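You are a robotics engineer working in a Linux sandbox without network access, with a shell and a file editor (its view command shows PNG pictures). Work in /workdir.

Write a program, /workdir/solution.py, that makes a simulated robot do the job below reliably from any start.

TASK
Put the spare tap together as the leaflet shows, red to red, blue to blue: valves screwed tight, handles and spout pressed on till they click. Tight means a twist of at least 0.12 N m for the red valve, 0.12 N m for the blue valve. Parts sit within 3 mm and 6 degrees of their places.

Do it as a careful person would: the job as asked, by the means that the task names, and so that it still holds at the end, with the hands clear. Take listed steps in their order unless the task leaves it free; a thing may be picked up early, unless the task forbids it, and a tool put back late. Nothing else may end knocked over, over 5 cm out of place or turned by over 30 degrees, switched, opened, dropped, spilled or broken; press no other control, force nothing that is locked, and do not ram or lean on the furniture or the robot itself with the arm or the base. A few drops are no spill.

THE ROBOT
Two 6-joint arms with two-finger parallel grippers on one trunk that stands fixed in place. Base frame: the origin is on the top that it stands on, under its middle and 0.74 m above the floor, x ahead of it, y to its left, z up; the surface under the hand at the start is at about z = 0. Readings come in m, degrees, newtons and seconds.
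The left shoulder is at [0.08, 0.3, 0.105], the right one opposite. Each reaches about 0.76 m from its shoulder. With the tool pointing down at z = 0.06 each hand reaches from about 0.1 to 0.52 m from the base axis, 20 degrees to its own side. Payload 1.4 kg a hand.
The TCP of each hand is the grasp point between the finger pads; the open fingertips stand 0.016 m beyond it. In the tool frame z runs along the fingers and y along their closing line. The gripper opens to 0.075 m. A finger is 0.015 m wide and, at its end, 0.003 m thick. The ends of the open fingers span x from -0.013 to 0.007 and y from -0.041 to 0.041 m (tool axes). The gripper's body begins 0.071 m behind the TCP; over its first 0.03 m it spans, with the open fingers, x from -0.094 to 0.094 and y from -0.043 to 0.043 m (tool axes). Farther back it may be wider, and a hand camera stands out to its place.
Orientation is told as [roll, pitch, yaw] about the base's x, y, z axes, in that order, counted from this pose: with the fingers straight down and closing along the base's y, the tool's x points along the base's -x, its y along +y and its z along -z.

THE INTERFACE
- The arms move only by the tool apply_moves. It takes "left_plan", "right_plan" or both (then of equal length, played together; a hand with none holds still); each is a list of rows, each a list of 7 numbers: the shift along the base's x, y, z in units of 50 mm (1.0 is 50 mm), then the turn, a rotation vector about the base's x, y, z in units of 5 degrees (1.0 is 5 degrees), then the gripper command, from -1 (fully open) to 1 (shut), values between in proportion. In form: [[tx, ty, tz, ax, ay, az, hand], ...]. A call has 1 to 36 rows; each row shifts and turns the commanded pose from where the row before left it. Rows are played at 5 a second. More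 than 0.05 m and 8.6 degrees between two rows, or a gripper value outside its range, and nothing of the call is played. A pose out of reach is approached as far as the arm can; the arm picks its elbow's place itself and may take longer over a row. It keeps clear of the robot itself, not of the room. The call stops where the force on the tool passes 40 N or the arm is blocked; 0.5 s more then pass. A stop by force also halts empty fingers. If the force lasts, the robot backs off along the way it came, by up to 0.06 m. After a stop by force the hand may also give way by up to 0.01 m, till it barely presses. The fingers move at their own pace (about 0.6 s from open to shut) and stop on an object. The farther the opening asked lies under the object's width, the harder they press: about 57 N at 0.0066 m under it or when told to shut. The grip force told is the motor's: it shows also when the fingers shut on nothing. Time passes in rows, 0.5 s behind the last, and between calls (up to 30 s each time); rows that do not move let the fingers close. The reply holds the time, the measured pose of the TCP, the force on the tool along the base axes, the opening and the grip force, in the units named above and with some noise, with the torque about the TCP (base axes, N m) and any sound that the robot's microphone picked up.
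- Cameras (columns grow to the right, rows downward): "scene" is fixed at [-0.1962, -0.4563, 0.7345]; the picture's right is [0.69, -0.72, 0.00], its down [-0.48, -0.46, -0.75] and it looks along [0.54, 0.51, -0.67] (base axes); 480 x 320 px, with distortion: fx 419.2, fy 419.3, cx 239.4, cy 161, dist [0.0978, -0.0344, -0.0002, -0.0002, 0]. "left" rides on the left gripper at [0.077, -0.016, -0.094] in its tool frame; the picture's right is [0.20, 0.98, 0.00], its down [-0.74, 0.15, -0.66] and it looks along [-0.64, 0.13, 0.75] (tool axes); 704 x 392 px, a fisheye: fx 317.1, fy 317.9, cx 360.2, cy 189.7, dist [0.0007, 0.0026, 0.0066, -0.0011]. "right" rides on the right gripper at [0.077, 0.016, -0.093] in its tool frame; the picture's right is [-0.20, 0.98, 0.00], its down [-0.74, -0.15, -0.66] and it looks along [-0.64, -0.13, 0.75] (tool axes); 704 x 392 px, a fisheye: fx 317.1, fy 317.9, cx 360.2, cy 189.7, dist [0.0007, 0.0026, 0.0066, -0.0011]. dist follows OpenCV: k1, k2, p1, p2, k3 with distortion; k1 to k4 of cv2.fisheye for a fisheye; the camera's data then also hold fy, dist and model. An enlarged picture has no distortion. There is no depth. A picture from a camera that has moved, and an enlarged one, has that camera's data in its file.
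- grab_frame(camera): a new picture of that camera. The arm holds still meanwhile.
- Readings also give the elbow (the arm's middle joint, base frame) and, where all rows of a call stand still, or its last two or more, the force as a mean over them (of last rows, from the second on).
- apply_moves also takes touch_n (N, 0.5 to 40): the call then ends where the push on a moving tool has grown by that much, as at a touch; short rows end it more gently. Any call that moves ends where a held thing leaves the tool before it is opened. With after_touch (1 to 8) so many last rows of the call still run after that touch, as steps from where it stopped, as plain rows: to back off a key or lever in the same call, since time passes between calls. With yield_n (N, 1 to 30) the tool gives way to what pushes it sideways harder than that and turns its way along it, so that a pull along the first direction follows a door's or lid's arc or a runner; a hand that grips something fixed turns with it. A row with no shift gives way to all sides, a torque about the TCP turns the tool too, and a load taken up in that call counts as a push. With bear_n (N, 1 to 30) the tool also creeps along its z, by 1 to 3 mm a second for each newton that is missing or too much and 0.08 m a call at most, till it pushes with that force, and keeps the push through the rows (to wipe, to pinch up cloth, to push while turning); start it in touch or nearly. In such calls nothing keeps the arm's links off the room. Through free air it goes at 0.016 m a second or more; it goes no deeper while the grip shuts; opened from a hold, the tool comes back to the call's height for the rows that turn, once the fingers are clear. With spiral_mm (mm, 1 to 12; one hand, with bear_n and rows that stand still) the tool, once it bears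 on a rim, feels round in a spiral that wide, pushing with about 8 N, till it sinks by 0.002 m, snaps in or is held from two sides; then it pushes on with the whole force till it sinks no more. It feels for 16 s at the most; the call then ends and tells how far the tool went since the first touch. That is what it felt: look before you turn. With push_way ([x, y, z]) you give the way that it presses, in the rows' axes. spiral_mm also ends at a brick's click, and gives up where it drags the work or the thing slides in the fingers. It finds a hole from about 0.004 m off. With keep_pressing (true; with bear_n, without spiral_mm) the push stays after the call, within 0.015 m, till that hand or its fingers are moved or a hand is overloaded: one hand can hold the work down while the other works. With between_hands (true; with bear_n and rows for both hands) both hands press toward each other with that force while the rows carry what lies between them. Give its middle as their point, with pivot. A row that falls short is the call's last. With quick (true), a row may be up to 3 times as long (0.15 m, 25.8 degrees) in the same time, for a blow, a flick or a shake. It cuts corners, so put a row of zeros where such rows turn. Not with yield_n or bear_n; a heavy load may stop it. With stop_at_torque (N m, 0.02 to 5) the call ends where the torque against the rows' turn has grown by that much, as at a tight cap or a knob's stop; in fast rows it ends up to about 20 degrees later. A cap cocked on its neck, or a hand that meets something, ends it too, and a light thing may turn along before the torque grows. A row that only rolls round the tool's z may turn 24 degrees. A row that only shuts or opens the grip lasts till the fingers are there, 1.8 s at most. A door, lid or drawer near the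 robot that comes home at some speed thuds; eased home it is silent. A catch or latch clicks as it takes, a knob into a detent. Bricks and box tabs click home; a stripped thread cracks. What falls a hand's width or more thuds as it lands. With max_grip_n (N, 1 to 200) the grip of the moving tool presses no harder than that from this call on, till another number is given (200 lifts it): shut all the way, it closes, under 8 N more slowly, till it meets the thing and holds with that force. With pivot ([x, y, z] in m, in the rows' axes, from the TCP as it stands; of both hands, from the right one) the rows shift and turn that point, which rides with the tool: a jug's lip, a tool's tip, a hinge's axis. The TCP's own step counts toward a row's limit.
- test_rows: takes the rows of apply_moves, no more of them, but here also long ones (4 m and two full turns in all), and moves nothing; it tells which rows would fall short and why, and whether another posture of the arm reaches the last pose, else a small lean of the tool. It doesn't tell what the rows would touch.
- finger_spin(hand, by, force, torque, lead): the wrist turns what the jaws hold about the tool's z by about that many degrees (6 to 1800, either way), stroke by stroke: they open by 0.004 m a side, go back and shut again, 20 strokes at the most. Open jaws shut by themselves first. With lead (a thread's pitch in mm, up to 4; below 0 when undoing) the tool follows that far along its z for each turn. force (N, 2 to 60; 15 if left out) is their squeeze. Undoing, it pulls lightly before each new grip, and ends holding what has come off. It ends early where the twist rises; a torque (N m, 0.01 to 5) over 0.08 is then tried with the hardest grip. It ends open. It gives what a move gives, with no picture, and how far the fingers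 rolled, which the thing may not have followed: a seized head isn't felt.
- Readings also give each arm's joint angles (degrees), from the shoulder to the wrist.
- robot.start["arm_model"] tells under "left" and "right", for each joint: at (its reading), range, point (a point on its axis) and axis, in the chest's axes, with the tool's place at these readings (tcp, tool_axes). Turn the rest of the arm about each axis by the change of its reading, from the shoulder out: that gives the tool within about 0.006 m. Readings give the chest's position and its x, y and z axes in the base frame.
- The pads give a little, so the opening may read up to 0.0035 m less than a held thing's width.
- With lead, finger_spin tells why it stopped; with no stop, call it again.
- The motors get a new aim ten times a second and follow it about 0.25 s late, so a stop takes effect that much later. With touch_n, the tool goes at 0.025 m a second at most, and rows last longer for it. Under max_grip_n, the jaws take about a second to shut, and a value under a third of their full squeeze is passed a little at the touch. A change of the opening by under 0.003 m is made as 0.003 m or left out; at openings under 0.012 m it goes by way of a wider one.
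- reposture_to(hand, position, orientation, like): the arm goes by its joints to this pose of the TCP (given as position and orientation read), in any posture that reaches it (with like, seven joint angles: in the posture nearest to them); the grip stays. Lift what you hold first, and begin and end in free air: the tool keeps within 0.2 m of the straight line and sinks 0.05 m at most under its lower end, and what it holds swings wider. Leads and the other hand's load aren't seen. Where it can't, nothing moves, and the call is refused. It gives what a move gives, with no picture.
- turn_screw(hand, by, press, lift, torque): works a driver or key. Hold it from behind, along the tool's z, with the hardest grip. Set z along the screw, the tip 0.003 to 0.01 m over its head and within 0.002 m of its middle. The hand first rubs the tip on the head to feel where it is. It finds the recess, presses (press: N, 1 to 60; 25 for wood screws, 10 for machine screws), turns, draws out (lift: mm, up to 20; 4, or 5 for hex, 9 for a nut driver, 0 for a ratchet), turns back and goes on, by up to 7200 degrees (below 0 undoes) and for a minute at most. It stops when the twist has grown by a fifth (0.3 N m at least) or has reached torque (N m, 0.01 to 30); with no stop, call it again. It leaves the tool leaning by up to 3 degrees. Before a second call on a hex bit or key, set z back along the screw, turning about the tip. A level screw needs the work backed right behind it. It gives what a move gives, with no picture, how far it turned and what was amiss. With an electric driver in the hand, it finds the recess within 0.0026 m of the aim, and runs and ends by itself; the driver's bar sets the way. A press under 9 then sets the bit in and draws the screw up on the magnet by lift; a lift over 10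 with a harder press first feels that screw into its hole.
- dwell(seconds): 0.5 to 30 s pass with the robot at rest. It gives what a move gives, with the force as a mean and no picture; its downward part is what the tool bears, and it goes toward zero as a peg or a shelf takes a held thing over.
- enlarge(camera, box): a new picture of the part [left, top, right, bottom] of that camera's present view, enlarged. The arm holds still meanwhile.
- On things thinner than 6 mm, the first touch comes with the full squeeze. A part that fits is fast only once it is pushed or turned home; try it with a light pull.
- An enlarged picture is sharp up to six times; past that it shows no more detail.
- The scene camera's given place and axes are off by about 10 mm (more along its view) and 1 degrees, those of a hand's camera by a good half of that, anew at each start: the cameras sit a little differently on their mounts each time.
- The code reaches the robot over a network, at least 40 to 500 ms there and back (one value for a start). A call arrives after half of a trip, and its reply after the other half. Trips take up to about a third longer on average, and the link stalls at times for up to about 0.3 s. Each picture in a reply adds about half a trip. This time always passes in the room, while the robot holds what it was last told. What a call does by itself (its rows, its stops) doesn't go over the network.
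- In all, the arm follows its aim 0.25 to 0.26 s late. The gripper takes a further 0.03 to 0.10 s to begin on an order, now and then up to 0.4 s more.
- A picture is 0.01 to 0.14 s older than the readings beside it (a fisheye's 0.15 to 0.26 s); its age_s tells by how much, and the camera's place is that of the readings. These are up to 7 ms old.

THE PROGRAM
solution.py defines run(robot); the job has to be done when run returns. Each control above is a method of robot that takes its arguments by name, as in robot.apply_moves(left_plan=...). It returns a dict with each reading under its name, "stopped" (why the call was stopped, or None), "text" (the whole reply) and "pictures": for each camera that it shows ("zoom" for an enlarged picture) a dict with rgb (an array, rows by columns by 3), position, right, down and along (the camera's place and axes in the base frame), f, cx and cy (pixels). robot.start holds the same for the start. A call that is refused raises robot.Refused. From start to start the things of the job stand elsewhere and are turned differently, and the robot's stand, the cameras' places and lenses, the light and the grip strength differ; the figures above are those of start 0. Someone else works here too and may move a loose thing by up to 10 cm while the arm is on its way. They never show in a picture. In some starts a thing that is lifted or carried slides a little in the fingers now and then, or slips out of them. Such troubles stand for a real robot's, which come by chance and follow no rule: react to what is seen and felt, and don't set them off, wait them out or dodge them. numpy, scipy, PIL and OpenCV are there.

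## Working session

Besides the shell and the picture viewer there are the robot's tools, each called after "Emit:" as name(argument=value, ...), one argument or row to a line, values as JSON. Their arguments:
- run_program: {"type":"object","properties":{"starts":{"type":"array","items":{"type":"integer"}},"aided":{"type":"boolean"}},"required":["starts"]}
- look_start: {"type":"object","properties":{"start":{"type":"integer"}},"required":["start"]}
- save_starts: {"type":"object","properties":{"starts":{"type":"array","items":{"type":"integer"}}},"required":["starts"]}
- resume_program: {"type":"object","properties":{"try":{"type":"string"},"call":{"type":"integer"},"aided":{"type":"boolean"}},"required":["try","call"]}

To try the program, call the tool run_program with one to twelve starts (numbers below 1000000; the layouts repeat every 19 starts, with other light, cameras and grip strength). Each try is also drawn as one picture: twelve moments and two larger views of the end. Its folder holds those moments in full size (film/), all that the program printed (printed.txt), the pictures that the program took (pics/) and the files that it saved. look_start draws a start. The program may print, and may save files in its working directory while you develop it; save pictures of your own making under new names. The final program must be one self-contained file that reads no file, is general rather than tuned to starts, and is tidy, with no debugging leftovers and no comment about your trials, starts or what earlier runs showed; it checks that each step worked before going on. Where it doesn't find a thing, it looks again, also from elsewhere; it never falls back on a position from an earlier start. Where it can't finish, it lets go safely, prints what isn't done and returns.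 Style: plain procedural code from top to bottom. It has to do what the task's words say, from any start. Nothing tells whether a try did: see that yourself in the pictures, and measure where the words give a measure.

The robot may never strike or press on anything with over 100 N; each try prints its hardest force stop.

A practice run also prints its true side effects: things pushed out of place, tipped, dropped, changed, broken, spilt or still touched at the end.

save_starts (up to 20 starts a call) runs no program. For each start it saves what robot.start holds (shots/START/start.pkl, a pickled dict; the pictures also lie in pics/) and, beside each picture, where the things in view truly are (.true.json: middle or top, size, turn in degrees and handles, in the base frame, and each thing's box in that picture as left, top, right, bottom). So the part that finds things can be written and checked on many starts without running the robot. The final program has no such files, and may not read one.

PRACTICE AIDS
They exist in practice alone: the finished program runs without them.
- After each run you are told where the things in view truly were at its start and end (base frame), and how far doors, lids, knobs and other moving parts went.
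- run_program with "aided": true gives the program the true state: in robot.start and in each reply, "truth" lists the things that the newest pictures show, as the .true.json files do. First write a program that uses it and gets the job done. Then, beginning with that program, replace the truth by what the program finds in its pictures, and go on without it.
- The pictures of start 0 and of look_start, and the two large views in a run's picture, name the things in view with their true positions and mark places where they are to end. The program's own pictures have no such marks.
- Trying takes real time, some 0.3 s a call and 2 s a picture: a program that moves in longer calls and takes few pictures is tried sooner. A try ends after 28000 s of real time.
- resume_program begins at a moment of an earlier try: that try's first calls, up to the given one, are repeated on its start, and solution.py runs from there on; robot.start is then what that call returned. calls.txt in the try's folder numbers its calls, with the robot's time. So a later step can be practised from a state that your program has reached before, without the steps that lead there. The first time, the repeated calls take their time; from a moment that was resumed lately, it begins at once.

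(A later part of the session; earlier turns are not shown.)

```bash
cd /workdir; cat src/h_act.py src/j_run.py; sed -n 1,330p src/i_steps.py
```

```text
# ---------------------------------------------------------------- moving

def read_pose(reply, hand):
    R = Rotation.from_euler("xyz", reply[hand + "_orientation"], degrees=True).as_matrix()
    return frame(reply[hand + "_position"], R @ DOWN)


def new_job(robot):
    job = {"robot": robot, "arms": {}, "things": {}, "parts": {}, "on_tap": set(), "clicked": set(), "fallen": set()}
    for hand in HANDS:
        tool = read_pose(robot.start, hand)
        job["arms"][hand] = {"hand": hand, "errors": USUAL_ERRORS, "sightings": [], "q": inverse(hand, tool), "slack": np.zeros(6),
                             "mount": inv(tool) @ camera_of(robot.start["pictures"][hand])["T"], "opening": OPEN, "load": None,
                             "failed": []}
    note_readings(job, robot.start)
    return job


def note_readings(job, reply):
    for hand, arm in job["arms"].items():
        q = inverse(hand, read_pose(reply, hand))
        arm["slack"] = np.clip(arm["slack"] + (q - arm["q"]) / max(arm["errors"][10], 0.1 * DEG), -1, 1)
        arm.update(q=q, gap=reply[hand + "_finger_gap"], force=np.array(reply[hand + "_wrist_force"]))


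def call(job, control, **arguments):
    try:
        reply = getattr(job["robot"], control)(**arguments)
    except job["robot"].Refused as refusal:
        raise Trouble(f"{control} was refused: {refusal}")
    if "left_position" in reply:
        note_readings(job, reply)
    return reply


def tool_of(arm):
    return true_tool(arm["hand"], arm["errors"], arm["q"], arm["slack"])


def play(job, paths, pace=1.0, rest=0, **options):
    """Leads the arms through close sequences of postures."""
    plans = {}
    for hand, path in paths.items():
        arm = job["arms"][hand]
        plans[hand] = rows_through(forward(hand, np.vstack([arm["q"], path])), 1 - 2 * arm["opening"] / OPEN, pace)
    count = max(map(len, plans.values())) + rest
    for first in range(0, count, 36):
        rows = {hand + "_plan": (plan + [[0.0] * 6 + plan[-1][6:]] * (count - len(plan)))[first:first + 36] for hand, plan in plans.items()}
        reply = call(job, "apply_moves", **rows, **options)
        if reply["stopped"]:
            return reply
    for hand, path in paths.items():
        arm = job["arms"][hand]
        for left_to_go in arm["q"] - path:
            arm["slack"] = np.where(np.abs(left_to_go) > 1.5 * DEG, np.sign(left_to_go), arm["slack"])
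    return reply


def follow(job, arm, tools, pace, rest=0, **options):
    """Leads a hand through a close sequence of true tool frames, the first being where it is."""
    q = motor_posture(arm, tools)
    slack = np.clip(arm["slack"] + (q[1:] - q[0]) / (0.05 * DEG), -1, 1)
    return play(job, {arm["hand"]: q[1:] + arm["errors"][10] * slack}, pace, rest, **options)


def glide(job, arm, T, pace=0.4, rest=0, **options):
    """Moves a hand straight to where it is truly at T."""
    start = tool_of(arm)
    t = np.linspace(0, 1, int(apart(start, T) / 0.004 + norm(untwist(inv(start) @ T)[3:]) / (2 * DEG)) + 2)[:, None]
    R = rot(t * rvec(T[:3, :3] @ start[:3, :3].T)) @ start[:3, :3]
    return follow(job, arm, frame(start[:3, 3] + t * (T[:3, 3] - start[:3, 3]), R), pace, rest, **options)


def press(job, arm, force, rows, **options):
    """Lets a hand creep straight down till it pushes with that force."""
    ends = forward(arm["hand"], motor_posture(arm, np.array([tool_of(arm), raised(tool_of(arm), -0.01)])))
    way = [float(v) for v in unit(ends[1, :3, 3] - ends[0, :3, 3])]
    still = [[0.0] * 6 + [1 - 2 * arm["opening"] / OPEN]] * rows
    return call(job, "apply_moves", **{arm["hand"] + "_plan": still}, bear_n=force, push_way=way, **options)


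GIVE = np.array([0.25, 0.25, 0.35, 5.5, 5.5, 5.5]) * DEG


def bear_down(job, arm, force):
    """Winds each soft joint up by its share, so that the hand pushes down harder by that force, and no more to the side."""
    levers = (forward(arm["hand"], arm["q"] + 1e-4 * np.eye(6)) - forward(arm["hand"], arm["q"]))[:, 2, 3] / 1e-4
    return play(job, {arm["hand"]: between(arm["q"], arm["q"] - force * levers * GIVE)[1:]}, 0.12, 3)


def settle_at(job, arm, T, within=0.0007):
    """Glides to T, and again while the readings show that the hand has stopped short."""
    for _ in range(4):
        if glide(job, arm, T, rest=2)["stopped"] or apart(tool_of(arm), T) > 0.009:
            raise Trouble(f"the {arm['hand']} hand met something")
        if apart(tool_of(arm), T) < within:
            break


def set_opening(job, arm, opening, **options):
    arm["opening"] = min(opening, OPEN)
    return call(job, "apply_moves", **{arm["hand"] + "_plan": [[0.0] * 6 + [1 - 2 * arm["opening"] / OPEN]] * 2}, **options)


def load_balls(arm):
    if arm["load"] is None:
        return hand_balls(arm["hand"], max(arm["gap"], arm["opening"]))
    balls = KINDS[kind_of(arm["load"])]["balls"]
    return hand_balls(arm["hand"], arm["gap"], np.c_[apply(arm["held"], balls[:, :3]), balls[:, 3]])


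def travel(job, arm, q):
    """Takes an arm round all known obstacles to a posture, the slower the nearer it is to them."""
    for _ in range(2):
        blocks = obstacles(job, arm["hand"], arm["load"], job["arms"][other_hand(arm["hand"])]["q"])
        corners = find_path(arm, arm["q"], q, load_balls(arm), blocks)
        path = np.vstack([between(a, b, 2 * DEG)[1:] for a, b in zip(corners[:-1], corners[1:])])
        pace = np.interp(clearance(arm, path, load_balls(arm), blocks), (0.015, 0.06), (0.3, 0.8))
        reply = play(job, {arm["hand"]: path}, pace, 3)
        if reply["stopped"]:
            raise Trouble(f"the {arm['hand']} arm was stopped on its way: {reply['stopped']}")
        if np.abs(arm["q"] - q).max() < 4 * DEG:
            return
    raise Trouble(f"the {arm['hand']} arm didn't get where it should")


def make_way(job, hand):
    """Parks the other arm, and gives this one."""
    other = job["arms"][other_hand(hand)]
    if np.abs(other["q"] - mirrored(other["hand"], PARKED)).max() > 6 * DEG:
        travel(job, other, mirrored(other["hand"], PARKED))
    return job["arms"][hand]


# ---------------------------------------------------------------- looking

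def look(job, arm):
    reply = call(job, "grab_frame", camera=arm["hand"])
    cam = prepare(camera_of(reply["pictures"][arm["hand"]]))
    cam.update({key: arm[key] for key in ("hand", "q", "slack", "gap")})
    aim_camera(job, cam)
    if "tap" in job:
        mark_taken(job, cam)
    return cam


def look_closer(job, cam, model, T):
    """An enlarged picture of a shape that is in the hand camera's present view."""
    uv = project(cam, apply(T, outline(model, apply(inv(T), cam["T"][:3, 3]), 0.004)[0]))
    size = min(np.ptp(uv, axis=0).max() + 50, 300)
    corner = np.clip((uv.min(0) + uv.max(0) - size) / 2, 0, np.array(cam["hidden"].shape[::-1]) - size)
    reply = call(job, "enlarge", camera=cam["hand"], box=[int(v) for v in np.r_[corner, corner + size]])
    zoom = camera_of(reply["pictures"]["zoom"])
    zoom = {**zoom, "rgb": cv2.resize(zoom["rgb"], None, fx=0.75, fy=0.75, interpolation=cv2.INTER_AREA),
            "f": zoom["f"] * 0.75, "c": (zoom["c"] + 0.5) * 0.75 - 0.5}
    zoom = prepare(zoom, cam["cast"])
    zoom.update({key: cam[key] for key in ("hand", "q", "slack", "gap")})
    return aim_camera(job, zoom)


def screened(job, cam, without):
    """A picture that knows which things other than one may hide what lies behind them."""
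    solids = placed(TAP, job["tap"]) if without != "tap" else []
    if "holder" in job["things"] and without != "holder":
        solids = solids + placed(HOLDER[:1], job["things"]["holder"])
    arm = job["arms"][cam["hand"]]
    for name, T in job["parts"].items():
        if name != without:
            solids = solids + placed(KINDS[kind_of(name)]["model"], cam["tool"] @ arm["held"] if name == arm["load"] else T)
    return {**cam, "screen": solids}


def refit(cam, model, T, axes, spread, reach, first=(0, 0, 0)):
    """Fits a shape that is near T; spread (mm, degrees) tells how it may have moved along and about the axes."""
    local = inv(axes) @ T
    model, spread = placed(model, local), np.array(spread) * np.repeat([MM, DEG], 3)
    fitted, quality, H = fit([cam], model, slide(cam, model, shifted(axes, first), reach)[1], spread, prior=axes)
    return fitted @ local, quality, H


def sight_tap(job, cam):
    """The tap's pose in this picture, or None; a good sighting also improves the arm's calibration."""
    view = screened(job, cam, "tap")
    if len(edges_in(view, TAP, job["tap"])[0]) < 110:
        return None
    T, quality, H = refit(view, TAP, job["tap"], job["tap"], (10, 10, 10, 2, 2, 2), 24)
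    show(view, TAP, T, quality, job["tap"], job["tap"])
    if quality < 0.45:
        return None
    note_sighting(job, cam, T, H)
    seen = inv(cam["T"]) @ T
    calibrate(job)
    return aim_camera(job, cam)["T"] @ seen


def viewpoint(job, arm, point, distance=0.2, unlike=()):
    """The best posture in which a hand's camera looks at a point, from another side than those in unlike, and its merit."""
    tilt, heading, roll = (v.ravel() * DEG for v in np.meshgrid((5, 15, 25, 35, 45), range(0, 360, 30), range(0, 360, 20)))
    R = about(2, heading) @ about(1, np.pi - tilt) @ about(2, roll)
    tools = frame(point - distance * R[..., 2], R @ about(0, -8 * DEG)) @ inv(arm["mount"])
    blocks = obstacles(job, arm["hand"])
    q = motor_posture(arm, tools)
    ok = joint_room(q) > 3 * DEG
    if not ok.any():
        return None, -9
    q, way, tilt = q[ok], -R[ok, :, 2], tilt[ok]
    room = clearance(arm, q, hand_balls(arm["hand"], OPEN), blocks)
    sight = room_to(blocks, point + way[:, None] * np.arange(0.06, distance, 0.01)[:, None], 0.0)
    merit = np.minimum(room / 0.03, 1) + np.minimum(sight / 0.03, 1) - tilt - 0.1 * np.abs(q - arm["q"]).max(1) - 9 * (room < 0.015)
    for eye in unlike:
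        merit -= 2 * np.maximum(1 - angle_between(way, eye - point) / (35 * DEG), 0)
    return q[merit.argmax()], merit.max()


def clear_hands(job):
    """Lets go of everything and takes both hands out of the way."""
    for step in [free_hands] + [lambda job, hand=hand: make_way(job, hand) for hand in HANDS]:
        try:
            step(job)
        except Trouble as trouble:
            print(trouble)


def run(robot):
    job, to_do = new_job(robot), list(ORDER)
    try:
        survey(job)
    except Trouble as trouble:
        print(f"nothing is done: {trouble}")
        return
    while to_do and fit_part(job, to_do[0]):
        to_do.pop(0)
    clear_hands(job)
    print("not done: " + ", ".join(to_do) if to_do else "the tap is put together")


# ---------------------------------------------------------------- measuring a part

COLOURED = {"valve": np.vstack([r * about(2, np.arange(0, 360, 20) * DEG)[..., 0] + [0, 0, z]
                                for r, z in ((0.0093, 0.0033), (0.005, 0), (0.0065, 0.0373))]),
            "handle": 0.004 * about(2, np.arange(0, 360, 30) * DEG)[..., 0] + [0, 0, 0.026]}


def has_its_colour(cam, name, T):
    """False where the coloured places of a part are in sight and have another colour."""
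    kind = kind_of(name)
    if kind not in COLOURED:
        return True
    X = COLOURED[kind][in_sight(KINDS[kind]["model"], COLOURED[kind], apply(inv(T), cam["T"][:3, 3]))]
    uv = project(cam, apply(T, X))
    uv = uv[shows(cam, uv)]
    return len(uv) < 5 or sample(tint(cam, name.split()[0]), uv).mean() > 0.25


def match(job, cam, name, T, axes, spread, reach, rolls=(0,)):
    """The pose of a part that is near T in a picture, and the share of its edges that were found."""
    model, view = KINDS[kind_of(name)]["model"], screened(job, cam, name)
    sight = unit(axes[:3, 3] - cam["T"][:3, 3])
    tries = []
    for depths in ((0, -4, 4), (-2, 2, -7, 7)):
        tries += [refit(view, model, T @ flat(0, 0, turn * DEG), axes, spread, reach, sight * depth * MM) for turn in rolls for depth in depths]
        fitted, quality, _ = max(tries, key=lambda found: found[1])
        if quality > 0.5 or quality < 0.2:
            break
    show(view, model, fitted, quality, T, axes)
    return fitted, quality * (name == job["arms"][cam["hand"]]["load"] or has_its_colour(cam, name, fitted))


SURE = 0.33


def measure(job, cam, name, T, axes, spread, reach, sure=SURE):
    """The pose of a part that is near T, from a picture and an enlargement of it, or None if it isn't there."""
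    kind = kind_of(name)
    fitted, quality = match(job, cam, name, T, axes, spread, reach, KINDS[kind]["rolls"])
    if quality < sure:
        return None
    zoom = look_closer(job, cam, KINDS[kind]["model"], fitted)
    fitted, quality = match(job, zoom, name, fitted, fitted @ inv(T) @ axes, np.array(spread) * 0.6, 16)
    return spun_as(kind, fitted, T) if quality > sure else None


def spun_as(kind, fitted, T):
    """A fitted pose; that of a round part is spun about its axis as T is."""
    return frame(fitted[:3, 3], swing(T[:3, 2], fitted[:3, 2]) @ T[:3, :3]) if kind in ("valve", "shroud") else fitted


LEEWAY = {"valve": (3, 4, 4, 8, 4, 12), "shroud": (4, 4, 3, 1, 1, 8), "handle": (4, 4, 3, 1, 1, 8), "spout": (4, 4, 3, 1.5, 1.5, 8)}


def measuring_axes(name, T):
    return T @ MIDDLES["valve"] if kind_of(name) == "valve" else frame(middle_of(name, T))


def measure_loose(job, cam, name, T, unsure=1.0):
    """Notes where a part is if it is near T, and tells whether it is."""
    T = measure(job, cam, name, T, measuring_axes(name, T), np.array(LEEWAY[kind_of(name)]) * unsure, 24, 0.4 if name == "spout" else SURE)
    if T is not None:
        sight = middle_of(name, T) - cam["T"][:3, 3]
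        too_deep = max(-0.002 - lowest_point("spout", T), 0) if name == "spout" else 0
        job["parts"][name] = shifted(T, too_deep * sight / sight[2])
    return T is not None


def sees_held(job, arm, cam):
    """Notes how a hand holds its load, and tells whether the picture shows that."""
    name, T = arm["load"], cam["tool"] @ arm["held"]
    y, z = cam["tool"][:3, 1], T[:3, 2]
    x = unit(np.cross(y, z)) if abs(y @ z) < 0.7 else T[:3, 0]
    axes = frame(cam["tool"][:3, 3], np.c_[x, np.cross(z, x), z])
    if kind_of(name) == "handle":
        T = frame(T[:3, 3], axes[:3, :3] @ about(2, -45 * DEG))
    T = measure(job, cam, name, T, axes, (4, 1.5, 4, 2, 8, 12), 24) if arm["gap"] > 0.003 else None
    if T is not None:
        arm["held"] = inv(cam["tool"]) @ T
    return T is not None


def measure_held(job, arm, cam):
    if not sees_held(job, arm, cam):
        raise Trouble(f"the {arm['load']} " + ("has slipped from the fingers" if arm["gap"] < 0.003 else "sits awry in the fingers"))


# ---------------------------------------------------------------- keeping track of the parts

SURVEY = ((8, -14, 96, 84, -42, -77), (-5, -14, 90, 72, 45, 105), (22, -30, 100, 80, 35, 110), (-20, -35, 98, 82, 35, 108), PARKED)


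def survey(job):
    """Lifts both hands, looks the table over, and finds the tap and everything round it."""
    arms, cams = job["arms"].values(), []
    starts = {arm["hand"]: forward(arm["hand"], arm["q"]) for arm in arms}
    lifted = {hand: np.array([raised(T, 0.02), frame(T[:3, 3] * [1, 1, 0] + [-0.01, 0, 0.27], about(1, -33 * DEG) @ DOWN)])
              for hand, T in starts.items()}
    play(job, {hand: inverse(hand, T) for hand, T in lifted.items()})
    for posture in SURVEY:
        reply = play(job, {arm["hand"]: between(arm["q"], mirrored(arm["hand"], posture), 2 * DEG)[1:] for arm in arms}, rest=1)
        if reply["stopped"]:
            raise Trouble(f"the arms were stopped while looking round: {reply['stopped']}")
        cams += [look(job, arm) for arm in arms]
    for arm in arms:
        arm["mount"] = camera_mount(arm["hand"], [{**cam, "T": arm["mount"], "hidden": cam["blind"]} for cam in cams if cam["hand"] == arm["hand"]])
    find_tap(job, [aim_camera(job, cam) for cam in cams])
    job["things"]["leaflet"] = find_leaflet(cams)
    for cam in cams:
        mark_taken(job, cam)
    note_holder(job, cams)
    kit = find_board(job, cams, FILTER_BLOCK)
    if kit is not None:
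        job["things"]["kit"] = flat(*kit[:2, 3], wrap(yaw_of(kit), np.pi))
    for kind in FINDERS:
        for found in agreed(job, cams, kind):
            names = [f"{colour} {kind}" for colour in COLOURS if found["colour"] in (colour, None)]
            names = [name for name in names if name not in job["parts"]]
            if names:
                job["parts"][names[0]] = found["T"]


def look_round(job, postures):
    """Pictures of both hands' cameras from those of some postures high over the table for which there is room."""
    cams = []
    for hand, posture in product(HANDS, postures):
        arm, q = make_way(job, hand), mirrored(hand, posture)
        if clearance(arm, q, hand_balls(hand, OPEN), obstacles(job, hand)) > 0.02:
            arm["opening"] = OPEN
            travel(job, arm, q)
            cams.append(look(job, arm))
    return cams


def note_holder(job, cams):
    """Finds the holder anew, and the spout in it."""
    before = job["things"].pop("holder", None)
    holder = find_board(job, cams, HOLDER)
    if holder is None:
        guesses = [] if before is None or stands(before) else [before]
        holder = find_toppled_holder(cams, guesses + (list(toppled_guesses(job, cams)) if len(cams) > 1 else []))
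    if holder is not None and "spout" not in job["on_tap"]:
        spout, quality = find_spout(cams, holder)
        if quality > 0.58 or "spout" not in job["parts"] or sticks_in(before, job["parts"]["spout"]) and "spout" not in job["fallen"]:
            job["parts"]["spout"] = spout
            holder = min(flipped(holder), key=lambda T: apart(T @ SPOUT_HOLE, spout))
    if holder is not None or before is not None:
        job["things"]["holder"] = before if holder is None else holder


def leads(job, cams, name):
    """Poses at which the pictures suggest that a part may be, the likeliest first."""
    kind = kind_of(name)
    if kind == "spout":
        note_holder(job, cams)
        return [job["parts"][name]] if name in job["parts"] else []
    others = [T for other, T in job["parts"].items() if other != name and kind_of(other) == kind]
    return [found["T"] for found in agreed(job, cams, kind)
            if found["colour"] in (name.split()[0], None) and all(apart(found["T"], T) > 0.025 for T in others)][:3]


def plainly_in_view(job, cam, name, model, T):
    return apart(cam["T"], T) < 0.35 and len(edges_in(screened(job, cam, name), model, T)[0]) > 0.8 * len(
        edges_in({**cam, "hidden": np.zeros_like(cam["hidden"])}, model, T)[0]) and in_view(cam, model, T) > 0.6


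def check_neighbours(job, cam, but):
    """Follows the holder and the other loose parts in a picture, which may have been moved."""
    holder = job["things"].get("holder")
    if holder is not None and plainly_in_view(job, cam, "holder", HOLDER, holder):
        T, quality, _ = refit(screened(job, cam, "holder"), HOLDER, holder, holder, (6, 6, 3, 1, 1, 3), 20)
        show(screened(job, cam, "holder"), HOLDER, T, quality, holder, holder)
        if quality < 0.45:
            note_holder(job, [cam])
        else:
            job["things"]["holder"] = on_table(T) if stands(T) else T
    for name, T in list(job["parts"].items()):
        kind = kind_of(name)
        if name != but and name not in job["on_tap"] and plainly_in_view(job, cam, name, KINDS[kind]["model"], T):
            for lead in last_seen_or_leads(job, cam, name):
                fitted, quality = match(job, cam, name, lead, measuring_axes(name, lead), LEEWAY[kind], 16)
                if quality > SURE:
                    job["parts"][name] = shifted(lead, ((fitted - lead) @ MIDDLES[kind])[:3, 3] * [1, 1, 0]) if kind != "spout" else fitted
                    break


def last_seen_or_leads(job, cam, name):
    if name in job["parts"]:
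        yield job["parts"][name]
    yield from leads(job, [cam], name)


def hover(job, name, point, unlike=()):
    """A picture of a part at a point from close by, taken by the hand that sees it better."""
    distance = 0.28 if name == "spout" else 0.2 - 0.02 * (point[2] > 0.06)
    views = {hand: viewpoint(job, job["arms"][hand], point, distance, unlike) for hand in HANDS}
    hand = max(HANDS, key=lambda hand: views[hand][1])
    if views[hand][1] < -4:
        raise Trouble("no camera gets near enough")
    arm = make_way(job, hand)
    arm["opening"] = OPEN
    travel(job, arm, views[hand][0])
    cam = look(job, arm)
    sight_tap(job, cam)
    return cam


def unexplained_edges(job, cam, name):
    """The picture with all known things but one part hidden, except for the boards' tops, and its pixels that lie on an edge."""
    solids = screened(job, cam, name)["screen"]
    boxes = [solid for solid in solids if solid["kind"] == "box"]
    known = model_mask(cam, boxes, np.eye(4), 6)
    for solid in boxes:
        known &= ~hull_mask(cam, apply(solid["T"], (solid["half"] - [0.005, 0.005, 0]) * list(product((-1, 1), (-1, 1), [1]))))
    known |= cam["hidden"] | cam["taken"] | model_mask(cam, [solid for solid in solids if solid["kind"] != "box"], np.eye(4), 5)
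    F = cv2.GaussianBlur(cam["features"], (0, 0), 0.8)
    return {**cam, "hidden": known}, np.hypot(norm(cv2.Sobel(F, -1, 1, 0), axis=2), norm(cv2.Sobel(F, -1, 0, 1), axis=2)) > 0.36


def busy_places(job, cams, name):
    """Points on the table round which the pictures show many edges that no known thing accounts for, the busiest first."""
    cell, radius, busy, seen = 0.002, KINDS[kind_of(name)]["radius"], 0, 0
    for cam in cams:
        view, edges = unexplained_edges(job, cam, name)
        (on_edge, X), (in_picture, _) = (from_above(view, image, 0.014, cell) for image in (edges, np.ones(edges.shape)))
        busy, seen = busy + on_edge, seen + in_picture
    share = cv2.blur(busy / np.maximum(seen, 1), (5, 5))
    share, places = cv2.GaussianBlur(share * (share > 0.4), (0, 0), 0.55 * radius / cell), []
    while share.max() > 0.04:
        places.append(X[np.unravel_index(share.argmax(), share.shape)])
        share[norm(X - places[-1], axis=-1) < 1.5 * radius] = 0
    blocks = scenery(job, name)
    return [p for p in places if room_to(blocks, p[None] + 0.02 * UP, 0.0) > 0]


def resting_guesses(job, cam, name, point):
    """For each way in which a small part can rest near a point, the poses that agree best with a picture."""
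    kind, view = kind_of(name), screened(job, cam, name)
    radius = KINDS[kind]["radius"]
    reach = int(0.8 * radius * cam["f"][0] / norm(point - cam["T"][:3, 3]))
    levels = (0, 0.023) if room_to(fixtures(job), point[None], 0.0) < radius / 2 else (0,)
    for (tilt, spin), level in product(KINDS[kind]["rests"], levels):
        rest, tried = raised(resting(kind, tilt, spin), level), []
        height = middle_of(name, rest)[2]
        for yaw in np.arange(0, 360, 10) * DEG:
            T = flat(*on_level(cam, project(cam, point), height)[:2], yaw) @ rest
            score, slid = slide(view, KINDS[kind]["model"], T, reach)
            tried.append((score, shifted(T, on_level(cam, project(cam, middle_of(name, slid)), height) - middle_of(name, T))))
        yield from (T for _, T in sorted(tried, key=lambda pair: -pair[0])[:3])


def spout_guesses(cams, point):
    """A fallen spout may lean on things anyhow: breeds poses whose middle line runs along bundles of edges and ends in brass."""
    line = np.vstack([np.linspace([0, 0, -0.018], [0, 0, 0.07], 9), SPOUT_LINE[1:]]) - MIDDLES["spout"][:3, 3]
    ways, spigot = unit(np.gradient(line, axis=0)), np.where(np.arange(len(line)) < 2, 1, -1)
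    fields = [cv2.GaussianBlur(np.dstack([edge_field(cam, 1.0), tint(cam, "brass")]), (0, 0), 4) for cam in cams]

    def fitness(poses):
        score = 0
        for cam, field in zip(cams, fields):
            uv, n = with_normals(cam, poses, line, ways)
            xx, xy, brass = np.moveaxis(sample(field, uv), -1, 0)
            agreement = xx * (n[..., 0] ** 2 - n[..., 1] ** 2) + xy * 2 * n[..., 0] * n[..., 1] + brass * spigot
            score += np.where(shows(cam, uv), agreement, 0.15).mean(1)
        return score

    for tilt, spin in KINDS["spout"]["rests"]:
        poses = frame(point, about(2, CHANCE.random(12000) * 2 * np.pi) @ resting("spout", tilt, spin)[:3, :3])
        yield from breed(poses, line, (0.006, 0.04), fitness) @ inv(MIDDLES["spout"])


def likeliest(job, cams, zooms, name, guesses):
    """Fits a part to pictures from each of these poses; gives the best fit's quality and pose."""
    kind, found = kind_of(name), []
    views, zooms = ([screened(job, cam, name) for cam in some_cams] for some_cams in (cams, zooms))
    for T in guesses:
        axes, tilt = frame(middle_of(name, T)), (8 if kind == "spout" else 3) * DEG
        model = placed(KINDS[kind]["model"], inv(axes) @ T)
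        fitted = fit(views, model, axes, [0.006] * 3 + [tilt, tilt, 8 * DEG], (7, 5, 3.5, 2.5))[0]
        quality = np.mean([fit([zoom], model, fitted, [0.002] * 3 + [DEG] * 3, (7, 5, 3.5, 2.5, 1.5))[1] for zoom in zooms])
        found.append((quality, spun_as(kind, fitted @ inv(axes) @ T, T)))
    quality, T = max(found, key=lambda pair: pair[0])
    show(zooms[0], KINDS[kind]["model"], T, quality, T, T)
    dbg("likeliest", name, np.round(sorted(q for q, _ in found)[::-1][:12], 2), middle_of(name, T) / MM, T[2, :3])
    return quality * all(has_its_colour(cam, name, T) for cam in cams), T


def recognise(job, cam, name, point, hunches):
    """How surely a part lies anyhow near a point, and its pose, from this picture and one from another side."""
    kind = kind_of(name)
    round_about = [box((0, 0, 0), [0.9 * KINDS[kind]["radius"] / MM] * 3)], frame(point)
    zoom = look_closer(job, cam, *round_about)
    second = hover(job, name, point, [cam["T"][:3, 3]])
    cams, zooms = [aim_camera(job, cam), second], [aim_camera(job, zoom), look_closer(job, second, *round_about)]
    guesses = spout_guesses(cams, point) if kind == "spout" else (T for cam in cams for T in resting_guesses(job, cam, name, point))
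    quality, T = likeliest(job, cams, zooms, name, hunches + list(guesses))
    return quality, raised(T, -lowest_point(kind, T)) if lowest_point(kind, T) < 0.003 else T


def search_near(job, cam, name, point):
    """How surely a part is near a point, as it was last seen or in any other way, and its pose."""
    kind = kind_of(name)
    near = 0.04 + KINDS[kind]["radius"]
    hunches = [T for T in last_seen_or_leads(job, cam, name) if norm(middle_of(name, T) - point) < near]
    if hunches and name not in job["fallen"] and not props_holder(job, name):
        best = max(hunches, key=lambda T: match(job, cam, name, T, measuring_axes(name, T), LEEWAY[kind], 24, KINDS[kind]["rolls"])[1])
        if measure_loose(job, cam, name, best, 1.5):
            return 1.0, job["parts"][name]
    centres = [middle_of(name, T) for T in hunches if T[2, 3] > 0.05 or props_holder(job, name)] + busy_places(job, [cam], name)
    centres = sorted(centres, key=lambda p: norm(p - point))[:1] + [middle_of(name, T) for T in hunches[1:]]
    centres = [p for p in centres if norm(p - point) < near]
    return recognise(job, cam, name, centres[0], hunches) if centres else (0.0, None)


def locate(job, name):
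    """Finds a part from close by: where it was last seen, near there, or wherever a new survey shows something.

    The more places have been searched, the less clear the best sighting so far has to be."""
    def likely_places(cams, count):
        for p in [middle_of(name, T) for T in leads(job, cams, name)] + busy_places(job, cams, name)[:count]:
            if all(norm((p - other)[:2]) > 0.025 for other in searched + places):
                places.append(p)

    places = [middle_of(name, job["parts"][name])] if name in job["parts"] else []
    searched, rounds, best = [], [SURVEY, OUTSKIRTS], (0.0, None)
    for _ in range(16):
        while rounds and not places:
            likely_places(look_round(job, rounds.pop(0)), 5)
```

```bash
cd /workdir; sed -n 331,737p src/i_steps.py
```

```text
        if not places:
            break
        searched.append(places.pop(0))
        try:
            cam = hover(job, name, searched[-1])
            best = max(best, search_near(job, cam, name, searched[-1]), key=lambda sighting: sighting[0])
            if best[0] > max(0.46 - 0.025 * len(searched), 0.34):
                job["parts"][name] = best[1]
                job["fallen"].discard(name)
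                return check_neighbours(job, aim_camera(job, cam), name)
            likely_places([cam], 2 * (len(searched) < 3))
        except Trouble as trouble:
            searched.pop()
            print(f"{name}: {trouble}")
    raise Lost(f"the {name} is nowhere to be seen")


OUTSKIRTS = ((-57, -9, 80, 62, 17, 115), (-110, -40, 112, 82, 45, 90))


# ---------------------------------------------------------------- taking a part and putting it down

def grip(job, name, plan):
    """Comes up to a part, looking at it on the way, and shuts the fingers on it."""
    arm = make_way(job, plan["hand"])
    grasp = inv(job["parts"][name]) @ plan["start"] @ plan["tool"]
    stand_off = backed(job["parts"][name] @ grasp, STAND_OFF)
    arm["failed"].append(job["parts"][name] @ grasp)
    set_opening(job, arm, plan["opening"])
    travel(job, arm, motor_posture(arm, stand_off))
    try:
        for distance in (0.018, 0.0):
            if not measure_loose(job, look(job, arm), name, job["parts"][name]):
                raise Trouble(f"the {name} isn't where it was")
            settle_at(job, arm, backed(job["parts"][name] @ grasp, distance))
        set_opening(job, arm, 0.0, max_grip_n=200)
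        dbg("gap", arm["gap"], plan["width"], arm["force"])
        if abs(arm["gap"] - plan["width"]) > min(0.0065, plan["width"] / 2):
            raise Trouble(f"the fingers missed the {name}")
    except Trouble:
        set_opening(job, arm, plan["opening"])
        glide(job, arm, stand_off, rest=2)
        raise
    arm.update(load=name, held=inv(plan["tool"]), failed=[])
    return arm


def lift(job, arm, height):
    glide(job, arm, raised(tool_of(arm), height), 0.3, 2)
    measure_held(job, arm, look(job, arm))


def holder_rise(job, cam, hole, height):
    """How far the holder has come up with the spout, which is lifted out of its hole by that height."""
    view, body = screened(job, cam, "holder"), frame([0.07, 0, -0.027])
    fits = [refit(view, HOLDER, T @ body, T, (3, 3, 3, 2, 2, 5), 12)
            for T in (hole @ frame([0, 0, rise], about(1, rise / 0.17)) for rise in np.linspace(0, height, 4))]
    dbg("holder rise", [(round(f[1], 2), round((f[0] @ inv(body))[2, 3] / MM - 27)) for f in fits])
    rises = [((T @ inv(body))[2, 3] - 0.027, quality) for T, quality, _ in fits]
    return max(rises, key=lambda pair: pair[1] + 0.08 * (pair[0] < 0.008))[0]


def draw_out(job, arm):
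    """Eases the spout out of its hole, leaning toward the holder's far end: else the holder jams on the spigot and comes along."""
    measure_held(job, arm, look(job, arm))
    spout = tool_of(arm) @ arm["held"]
    along = np.arctan2(*(job["things"]["holder"] - spout)[1::-1, 3])
    hole = flat(*apply(spout, [0, 0, -0.008])[:2], along, 0.027)
    upright = frame([0, 0, 0.008]) @ inv(hole) @ flat(*hole[:2, 3], yaw_of(spout), spout[2, 3]) @ inv(arm["held"])
    height = 0.0
    for sideways in (0, 2, -2, 3.5, -3.5, 0):
        leaning_tool = hole @ frame([0, 0, -0.008], about(0, sideways * DEG) @ about(1, 2.5 * DEG)) @ upright
        rise = 0.0
        while rise < 0.008:
            if height > 0.03:
                return
            for step in np.arange(0, 0.0181, 0.003):
                glide(job, arm, raised(leaning_tool, height + step), 0.2, 2)
            height += step
            rise = holder_rise(job, look(job, arm), hole, height)
        height = max(height - rise, 0)
        glide(job, arm, raised(leaning_tool, height), 0.2, 2)
    let_go(job, arm, spout)
    raise Trouble("the spout sticks in its holder")


def follow_holder(job, cam, guesses):
    """Notes the pose of the toppled holder, which is near one of these."""
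    view = screened(job, cam, "holder")
    fits = [refit(view, HOLDER, T, T @ SPOUT_HOLE, (2, 4, 4, 2, 4, 1), 12) for T in guesses]
    T, quality, _ = max(fits, key=lambda found: found[1])
    show(view, HOLDER, T, quality, guesses[0], guesses[0] @ SPOUT_HOLE)
    job["things"]["holder"] = T if quality > 0.4 else guesses[0]
    return job["things"]["holder"]


def slide_out(job, arm):
    """Frees the spout from a holder that stands on end and leans on it: stands that up straight, then eases the spigot out level.

    The spigot goes up and down a little on its way, so that the holder keeps finding its feet."""
    cam = look(job, arm)
    measure_held(job, arm, cam)
    holder, tool = follow_holder(job, cam, [job["things"]["holder"]]), tool_of(arm)
    spout = tool @ arm["held"]
    foot = flat(*apply(holder, [-0.1, 0, 0.027])[:2], np.arctan2(holder[1, 2], holder[0, 2]))

    def tipped(angle):
        return foot @ frame(R=about(1, angle)) @ inv(foot)

    straight = tipped(np.arcsin(holder[2, 2])) @ holder
    righted = tipped(np.linspace(0, np.arcsin(spout[2, 2]) + 1 * DEG, 20)) @ tool
    dbg("slide", holder[2, 2] / DEG, spout[2, 2] / DEG, untwist(inv(holder @ SPOUT_HOLE) @ spout) * SC, (righted[-1] @ arm["held"])[2, 3] / MM)
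    follow(job, arm, righted, 0.05, 2)
    pulled = 0.0
    for _ in range(8):
        settle_at(job, arm, shifted(righted[-1], pulled * foot[:3, 0]))
        cam = look(job, arm)
        measure_held(job, arm, cam)
        holder = follow_holder(job, cam, [shifted(tipped(lean * DEG) @ straight, drag * foot[:3, 0]) for lean in (0, 5) for drag in (0, pulled / 2)])
        out = apply(inv(holder @ SPOUT_HOLE), (tool_of(arm) @ arm["held"])[:3, 3])
        dbg("   out", pulled / MM, out / MM, "lean", holder[2, 2] / DEG, "drag", (inv(foot) @ holder)[0, 3] / MM)
        if out[2] > 0.029:
            return
        for k in range(4):
            pulled += 0.0015
            glide(job, arm, shifted(righted[-1], pulled * foot[:3, 0] + UP * 0.0012 * (-1) ** k), 0.1, 1)
    raise Trouble("the spout sticks in its holder")


def let_go(job, arm, pose):
    job["parts"][arm["load"]], arm["load"] = pose, None
    set_opening(job, arm, arm["gap"] + 0.016)
    glide(job, arm, backed(tool_of(arm), 0.035), 0.3, 2)


def put_down(job, arm, pose):
    """Sets the held part down, or lets it go just over the table where it is to tip onto its feet."""
    name = arm["load"]
    spigot = 0.023 * (name == "spout" and stands(pose))
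    tips = "releases" in KINDS[kind_of(name)] and (pose[2, 2] < 0.99 or pose[2, 3] > 0.005)
    travel(job, arm, motor_posture(arm, raised(pose, 0.035) @ inv(arm["held"])))
    seen = sees_held(job, arm, look(job, arm))
    if arm["gap"] < 0.003:
        raise Trouble(f"the {name} has slipped from the fingers")
    if seen or tips:
        settle_at(job, arm, raised(pose, 0.001 if tips else spigot + 0.007) @ inv(arm["held"]), 0.0015)
    if tips:
        job["fallen"].add(name)
    else:
        press(job, arm, 2, int(height_over(arm, pose) / 0.003) + 7)
    if spigot and height_over(arm, pose) > 0.012:
        press(job, arm, 4, 10, spiral_mm=6)
    dbg("put down", untwist(inv(pose) @ tool_of(arm) @ arm["held"]) * SC)
    let_go(job, arm, pose)


def turn_in_holder(job, arm, pose):
    spout = tool_of(arm) @ arm["held"]
    turned = spout @ flat(0, 0, np.linspace(0, wrap(yaw_of(pose) - yaw_of(spout)), 30))
    follow(job, arm, turned @ inv(arm["held"]), 0.5, 1)
    let_go(job, arm, turned[-1])


# ---------------------------------------------------------------- putting a part on the tap

def tap_in(job, cam):
    """The tap as this picture shows it or, where too little of it shows, as the earlier ones did."""
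    tap = sight_tap(job, cam)
    return job["tap"] if tap is None else tap


def line_up(job, arm, place, height):
    """Brings the held part to a height over its place on the tap, and gives that place as the hand's camera sees it."""
    for _ in range(6):
        cam = look(job, arm)
        seen = tap_in(job, cam) @ place
        measure_held(job, arm, cam)
        miss = untwist(inv(raised(seen, height)) @ tool_of(arm) @ arm["held"])
        dbg("miss", miss * SC)
        if norm(miss[:2]) < 0.0009 and abs(miss[2]) < 0.002 and norm(miss[3:]) < 2 * DEG:
            return seen
        if norm(miss[:2]) > 0.003 and miss[2] < 0.004:
            settle_at(job, arm, raised(seen, height + 0.006) @ inv(arm["held"]), 0.002)
        settle_at(job, arm, raised(seen, height) @ inv(arm["held"]))
    if norm(miss[:2]) > 0.002 or norm(miss[3:]) > 4 * DEG:
        raise Trouble(f"the {arm['load']} can't be lined up with its place")
    return seen


def height_over(arm, place):
    dbg("   at", untwist(inv(place) @ tool_of(arm) @ arm["held"]) * SC)
    return (tool_of(arm) @ arm["held"] - place)[2, 3]


def clicks(job, arm):
    """Pushes straight down harder and harder till the held part is heard to click home, then eases off."""
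    pushed, heard = 0, False
    while not heard and pushed < 40 and arm["force"][2] < 27:
        reply = bear_down(job, arm, 3)
        dbg("   push", pushed + 3, arm["force"], reply[arm["hand"] + "_torque"])
        pushed = 0 if reply["stopped"] else pushed + 3
        heard = any(sound in line for line in reply["text"].splitlines() if "heard" in line for sound in ("snap", "click"))
        if reply["stopped"]:
            break
    bear_down(job, arm, -pushed)
    dbg("   eased", arm["force"])
    return heard


def sinks(job, arm, seen):
    """Lets the held part down onto its place, feeling for the way in if need be, and tells whether it has gone in."""
    name = arm["load"]
    rim = 0.008 if name == "spout" and not stands(job["parts"][name]) else KINDS[kind_of(name)]["mouths"][-1] - 0.005
    press(job, arm, 4, 16)
    if height_over(arm, seen) > rim:
        press(job, arm, 8, 10, spiral_mm=4)
    if arm["gap"] < 0.003:
        raise Trouble(f"the {name} has slipped from the fingers")
    return height_over(arm, seen) < rim


def finish_seating(job, arm, place):
    name = arm["load"]
    if name == "spout" and not stands(job["parts"][name]):
        return let_go(job, arm, raised(job["tap"] @ place, 0.003))
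    if kind_of(name) in ("handle", "spout"):
        cam = look(job, arm)
        seen = tap_in(job, cam) @ place
        measure_held(job, arm, cam)
        T = tool_of(arm) @ arm["held"]
        dbg("   sunk", untwist(inv(seen) @ T) * SC)
        glide(job, arm, T @ flat(0, 0, -yaw_of(inv(seen) @ T)) @ inv(arm["held"]), 0.3, 2)
        if clicks(job, arm):
            job["clicked"].add(name)
    job["on_tap"].add(name)
    let_go(job, arm, raised(job["tap"] @ place, THREAD * (kind_of(name) == "valve")))


def put_on(job, arm):
    name = arm["load"]
    kind = kind_of(name)
    for _ in range(3):
        seats = seats_for(job, name)
        score = seat_ease(arm, kind, as_held(arm), seats, obstacles(job, arm["hand"], name))[:, 0]
        pose = handiest(arm, seats, score - turn_to_go(job, name, seats))
        place = inv(job["tap"]) @ pose
        travel(job, arm, motor_posture(arm, raised(pose, KINDS[kind]["way_in"] + 0.004) @ inv(arm["held"])))
        for mouth in KINDS[kind]["mouths"]:
            seen = line_up(job, arm, place, mouth + 0.0035)
        mark(job, "lined_" + name.replace(" ", "_"), hand=arm["hand"], seen=seen, place=place)
        if sinks(job, arm, seen):
            return finish_seating(job, arm, place)
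        lift(job, arm, KINDS[kind]["way_in"] + 0.004 - height_over(arm, seen))
    raise Trouble(f"the {name} doesn't go onto its place")


def off_its_seat(job, cam, name):
    """How far a part on the tap is from its seat: shift and turn in the seat's axes."""
    tap, seats = tap_in(job, cam), seat(job["tap"], name) @ KINDS[kind_of(name)]["seat_turns"]
    place = tap @ inv(job["tap"]) @ min(seats, key=lambda T: abs(yaw_of(inv(T) @ job["parts"][name])))
    for height in (0, 0.008):
        T = measure(job, cam, name, raised(place, height), raised(place, height), (2, 2, 4, 2, 2, 12), 12)
        if T is not None:
            dbg("seat", name, untwist(inv(place) @ T) * SC)
            job["parts"][name] = job["tap"] @ inv(tap) @ T
            return untwist(inv(place) @ T)
    job["on_tap"].discard(name)
    raise Trouble(f"the {name} isn't on the tap")


TIGHT = 0.35


def screw_tight(job, name):
    """Turns a valve down stroke by stroke with a light grip, then with a hard one till the wrist bears the twist."""
    plan = plan_strokes(job, name)
    dbg({k: v for k, v in plan.items() if k != "tool"}, plan["tool"][:3, 2])
    arm = make_way(job, plan["hand"])
    tap, left, twist_borne = job["tap"], THREAD, 0.0

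    def tool(turn, height):
        return seat(tap, name) @ flat(0, 0, -np.asarray(turn), height) @ plan["tool"]

    def turned():
        return wrap(-yaw_of(inv(seat(tap, name)) @ tool_of(arm) @ inv(plan["tool"])) - 1.0) + 1.0

    def roll(to, sink, pace, **options):
        return follow(job, arm, tool(np.linspace(turned(), to, 40), np.linspace(left, left - sink, 40)), pace, **options)

    set_opening(job, arm, 0.05)
    travel(job, arm, motor_posture(arm, tool(0, left) @ frame(plan["way"])))
    for _ in range(2):
        cam = look(job, arm)
        tap = tap_in(job, cam)
        settle_at(job, arm, tool(0, left), 0.001)
    for _ in range(int(1.7 * THREAD / PITCH * 2 * np.pi / plan["span"])):
        set_opening(job, arm, 0.0, max_grip_n=18)
        if not 0.018 < arm["gap"] < 0.03:
            break
        reply = roll(plan["span"], 0.001, 1.0, stop_at_torque=0.12)
        left = max(left - PITCH * turned() / (2 * np.pi), 0)
        dbg("stroke", arm["gap"], round(turned() / DEG), round(left / MM, 1), arm["force"])
        if reply["stopped"]:
            set_opening(job, arm, 0.0, max_grip_n=200)
            while twist_borne < TIGHT and turned() < plan["span"] + SPARE_TURN - 5 * DEG:
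                twist_borne = roll(turned() + 3 * DEG, 0, 0.5, rest=2)[arm["hand"] + "_torque"][2]
                dbg("twist", twist_borne, arm["gap"], round(turned() / DEG), arm["force"])
        set_opening(job, arm, 0.04)
        roll(0, 0, 1.0)
        if twist_borne >= TIGHT:
            break
        settle_at(job, arm, tool(0, left), 0.0015)
    set_opening(job, arm, 0.05)
    glide(job, arm, tool(0, THREAD) @ frame(plan["way"]), 0.3, 2)
    off = off_its_seat(job, look(job, arm), name)
    job["parts"][name] = seat(job["tap"], name)
    if twist_borne < TIGHT or off[2] > 0.0025:
        raise Trouble(f"the {name} isn't tight yet")


def sits_right(job, name):
    kind = kind_of(name)
    cam = hover(job, name, middle_of(name, job["parts"][name]))
    off = off_its_seat(job, cam, name)
    down = abs(off[2]) < 0.003 if kind == "shroud" else name in job["clicked"] and abs(off[2]) < 0.007
    return down and np.abs(off[:2]).max() < 0.005 and np.abs(off[3:]).max() < 4.5 * DEG


# ---------------------------------------------------------------- the job

def note_slip(job, arm):
    """A part that has left the fingers is looked for under the hand: on its seat, or on the table."""
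    name, arm["load"] = arm["load"], None
    T, place = tool_of(arm) @ arm["held"], seat(job["tap"], name)
    if norm((T - place)[:2, 3]) < 0.02:
        job["parts"][name] = flat(*place[:2, 3], yaw_of(T), place[2, 3] + 0.005)
    else:
        job["parts"][name] = shifted(job["parts"][name], (T - job["parts"][name])[:3, 3] * [1, 1, 0])
    job["fallen"].add(name)


def free_hands(job):
    """After trouble: puts down what a hand still holds, and opens the fingers."""
    for arm in job["arms"].values():
        if arm["load"] is not None and arm["gap"] < 0.003:
            note_slip(job, arm)
        if arm["load"] is not None:
            name = arm["load"]
            spots, costs = releases(kind_of(name), job["parts"][name], free_spots(job, name))
            score = pick_ease(arm, as_held(arm), spots, obstacles(job, arm["hand"], name), -0.006)[:, 0]
            put_down(job, arm, handiest(arm, spots, score - np.minimum(costs, 2.5)))


def bring(job, name):
    """Brings a part onto the tap, by way of other spots if it has to."""
    for _ in range(6):
        locate(job, name)
        T, kind = job["parts"][name], kind_of(name)
        if kind == "valve" and stands(T) and apart(T, seat(job["tap"], name)) < 0.012:
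            return job["on_tap"].add(name)
        plan = plan_transfer(job, name)
        dbg(name, {k: v for k, v in plan.items() if np.ndim(v) == 0}, plan["tool"][2, :3], plan["end"][:3, 3])
        arm = grip(job, name, plan)
        if name == "spout" and stands(T) and not plan["to_seat"]:
            turn_in_holder(job, arm, plan["end"])
            continue
        if props_holder(job, name):
            slide_out(job, arm)
        if name == "spout" and stands(T) and T[2, 3] < 0.05:
            draw_out(job, arm)
            lift(job, arm, 0.0)
        else:
            lift(job, arm, KINDS[kind]["way_in"] if stands(T) and T[2, 3] > 0.05 else LIFT)
        if plan["to_seat"]:
            put_on(job, arm)
        else:
            put_down(job, arm, plan["end"])
        if name in job["on_tap"]:
            return
    raise Trouble(f"no spot suits the {name}")


def fit_part(job, name):
    """Tries till a part is on the tap as it should be, and tells whether it is."""
    tries_left = 8
    while tries_left > 0:
        tries_left -= 1
        try:
            free_hands(job)
            if name not in job["on_tap"]:
                bring(job, name)
            mark(job, "on_" + name.replace(" ", "_"))
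            if kind_of(name) == "valve":
                screw_tight(job, name)
                return True
            if sits_right(job, name):
                return True
            job["on_tap"].discard(name)
            job["clicked"].discard(name)
            print(f"{name}: it doesn't sit right yet")
        except Trouble as trouble:
            tries_left -= 3 * isinstance(trouble, Lost)
            print(f"{name}: {trouble}")
    return False


ORDER = [f"{colour} {kind}" for kind in ("valve", "shroud", "handle") for colour in COLOURS] + ["spout"]
```

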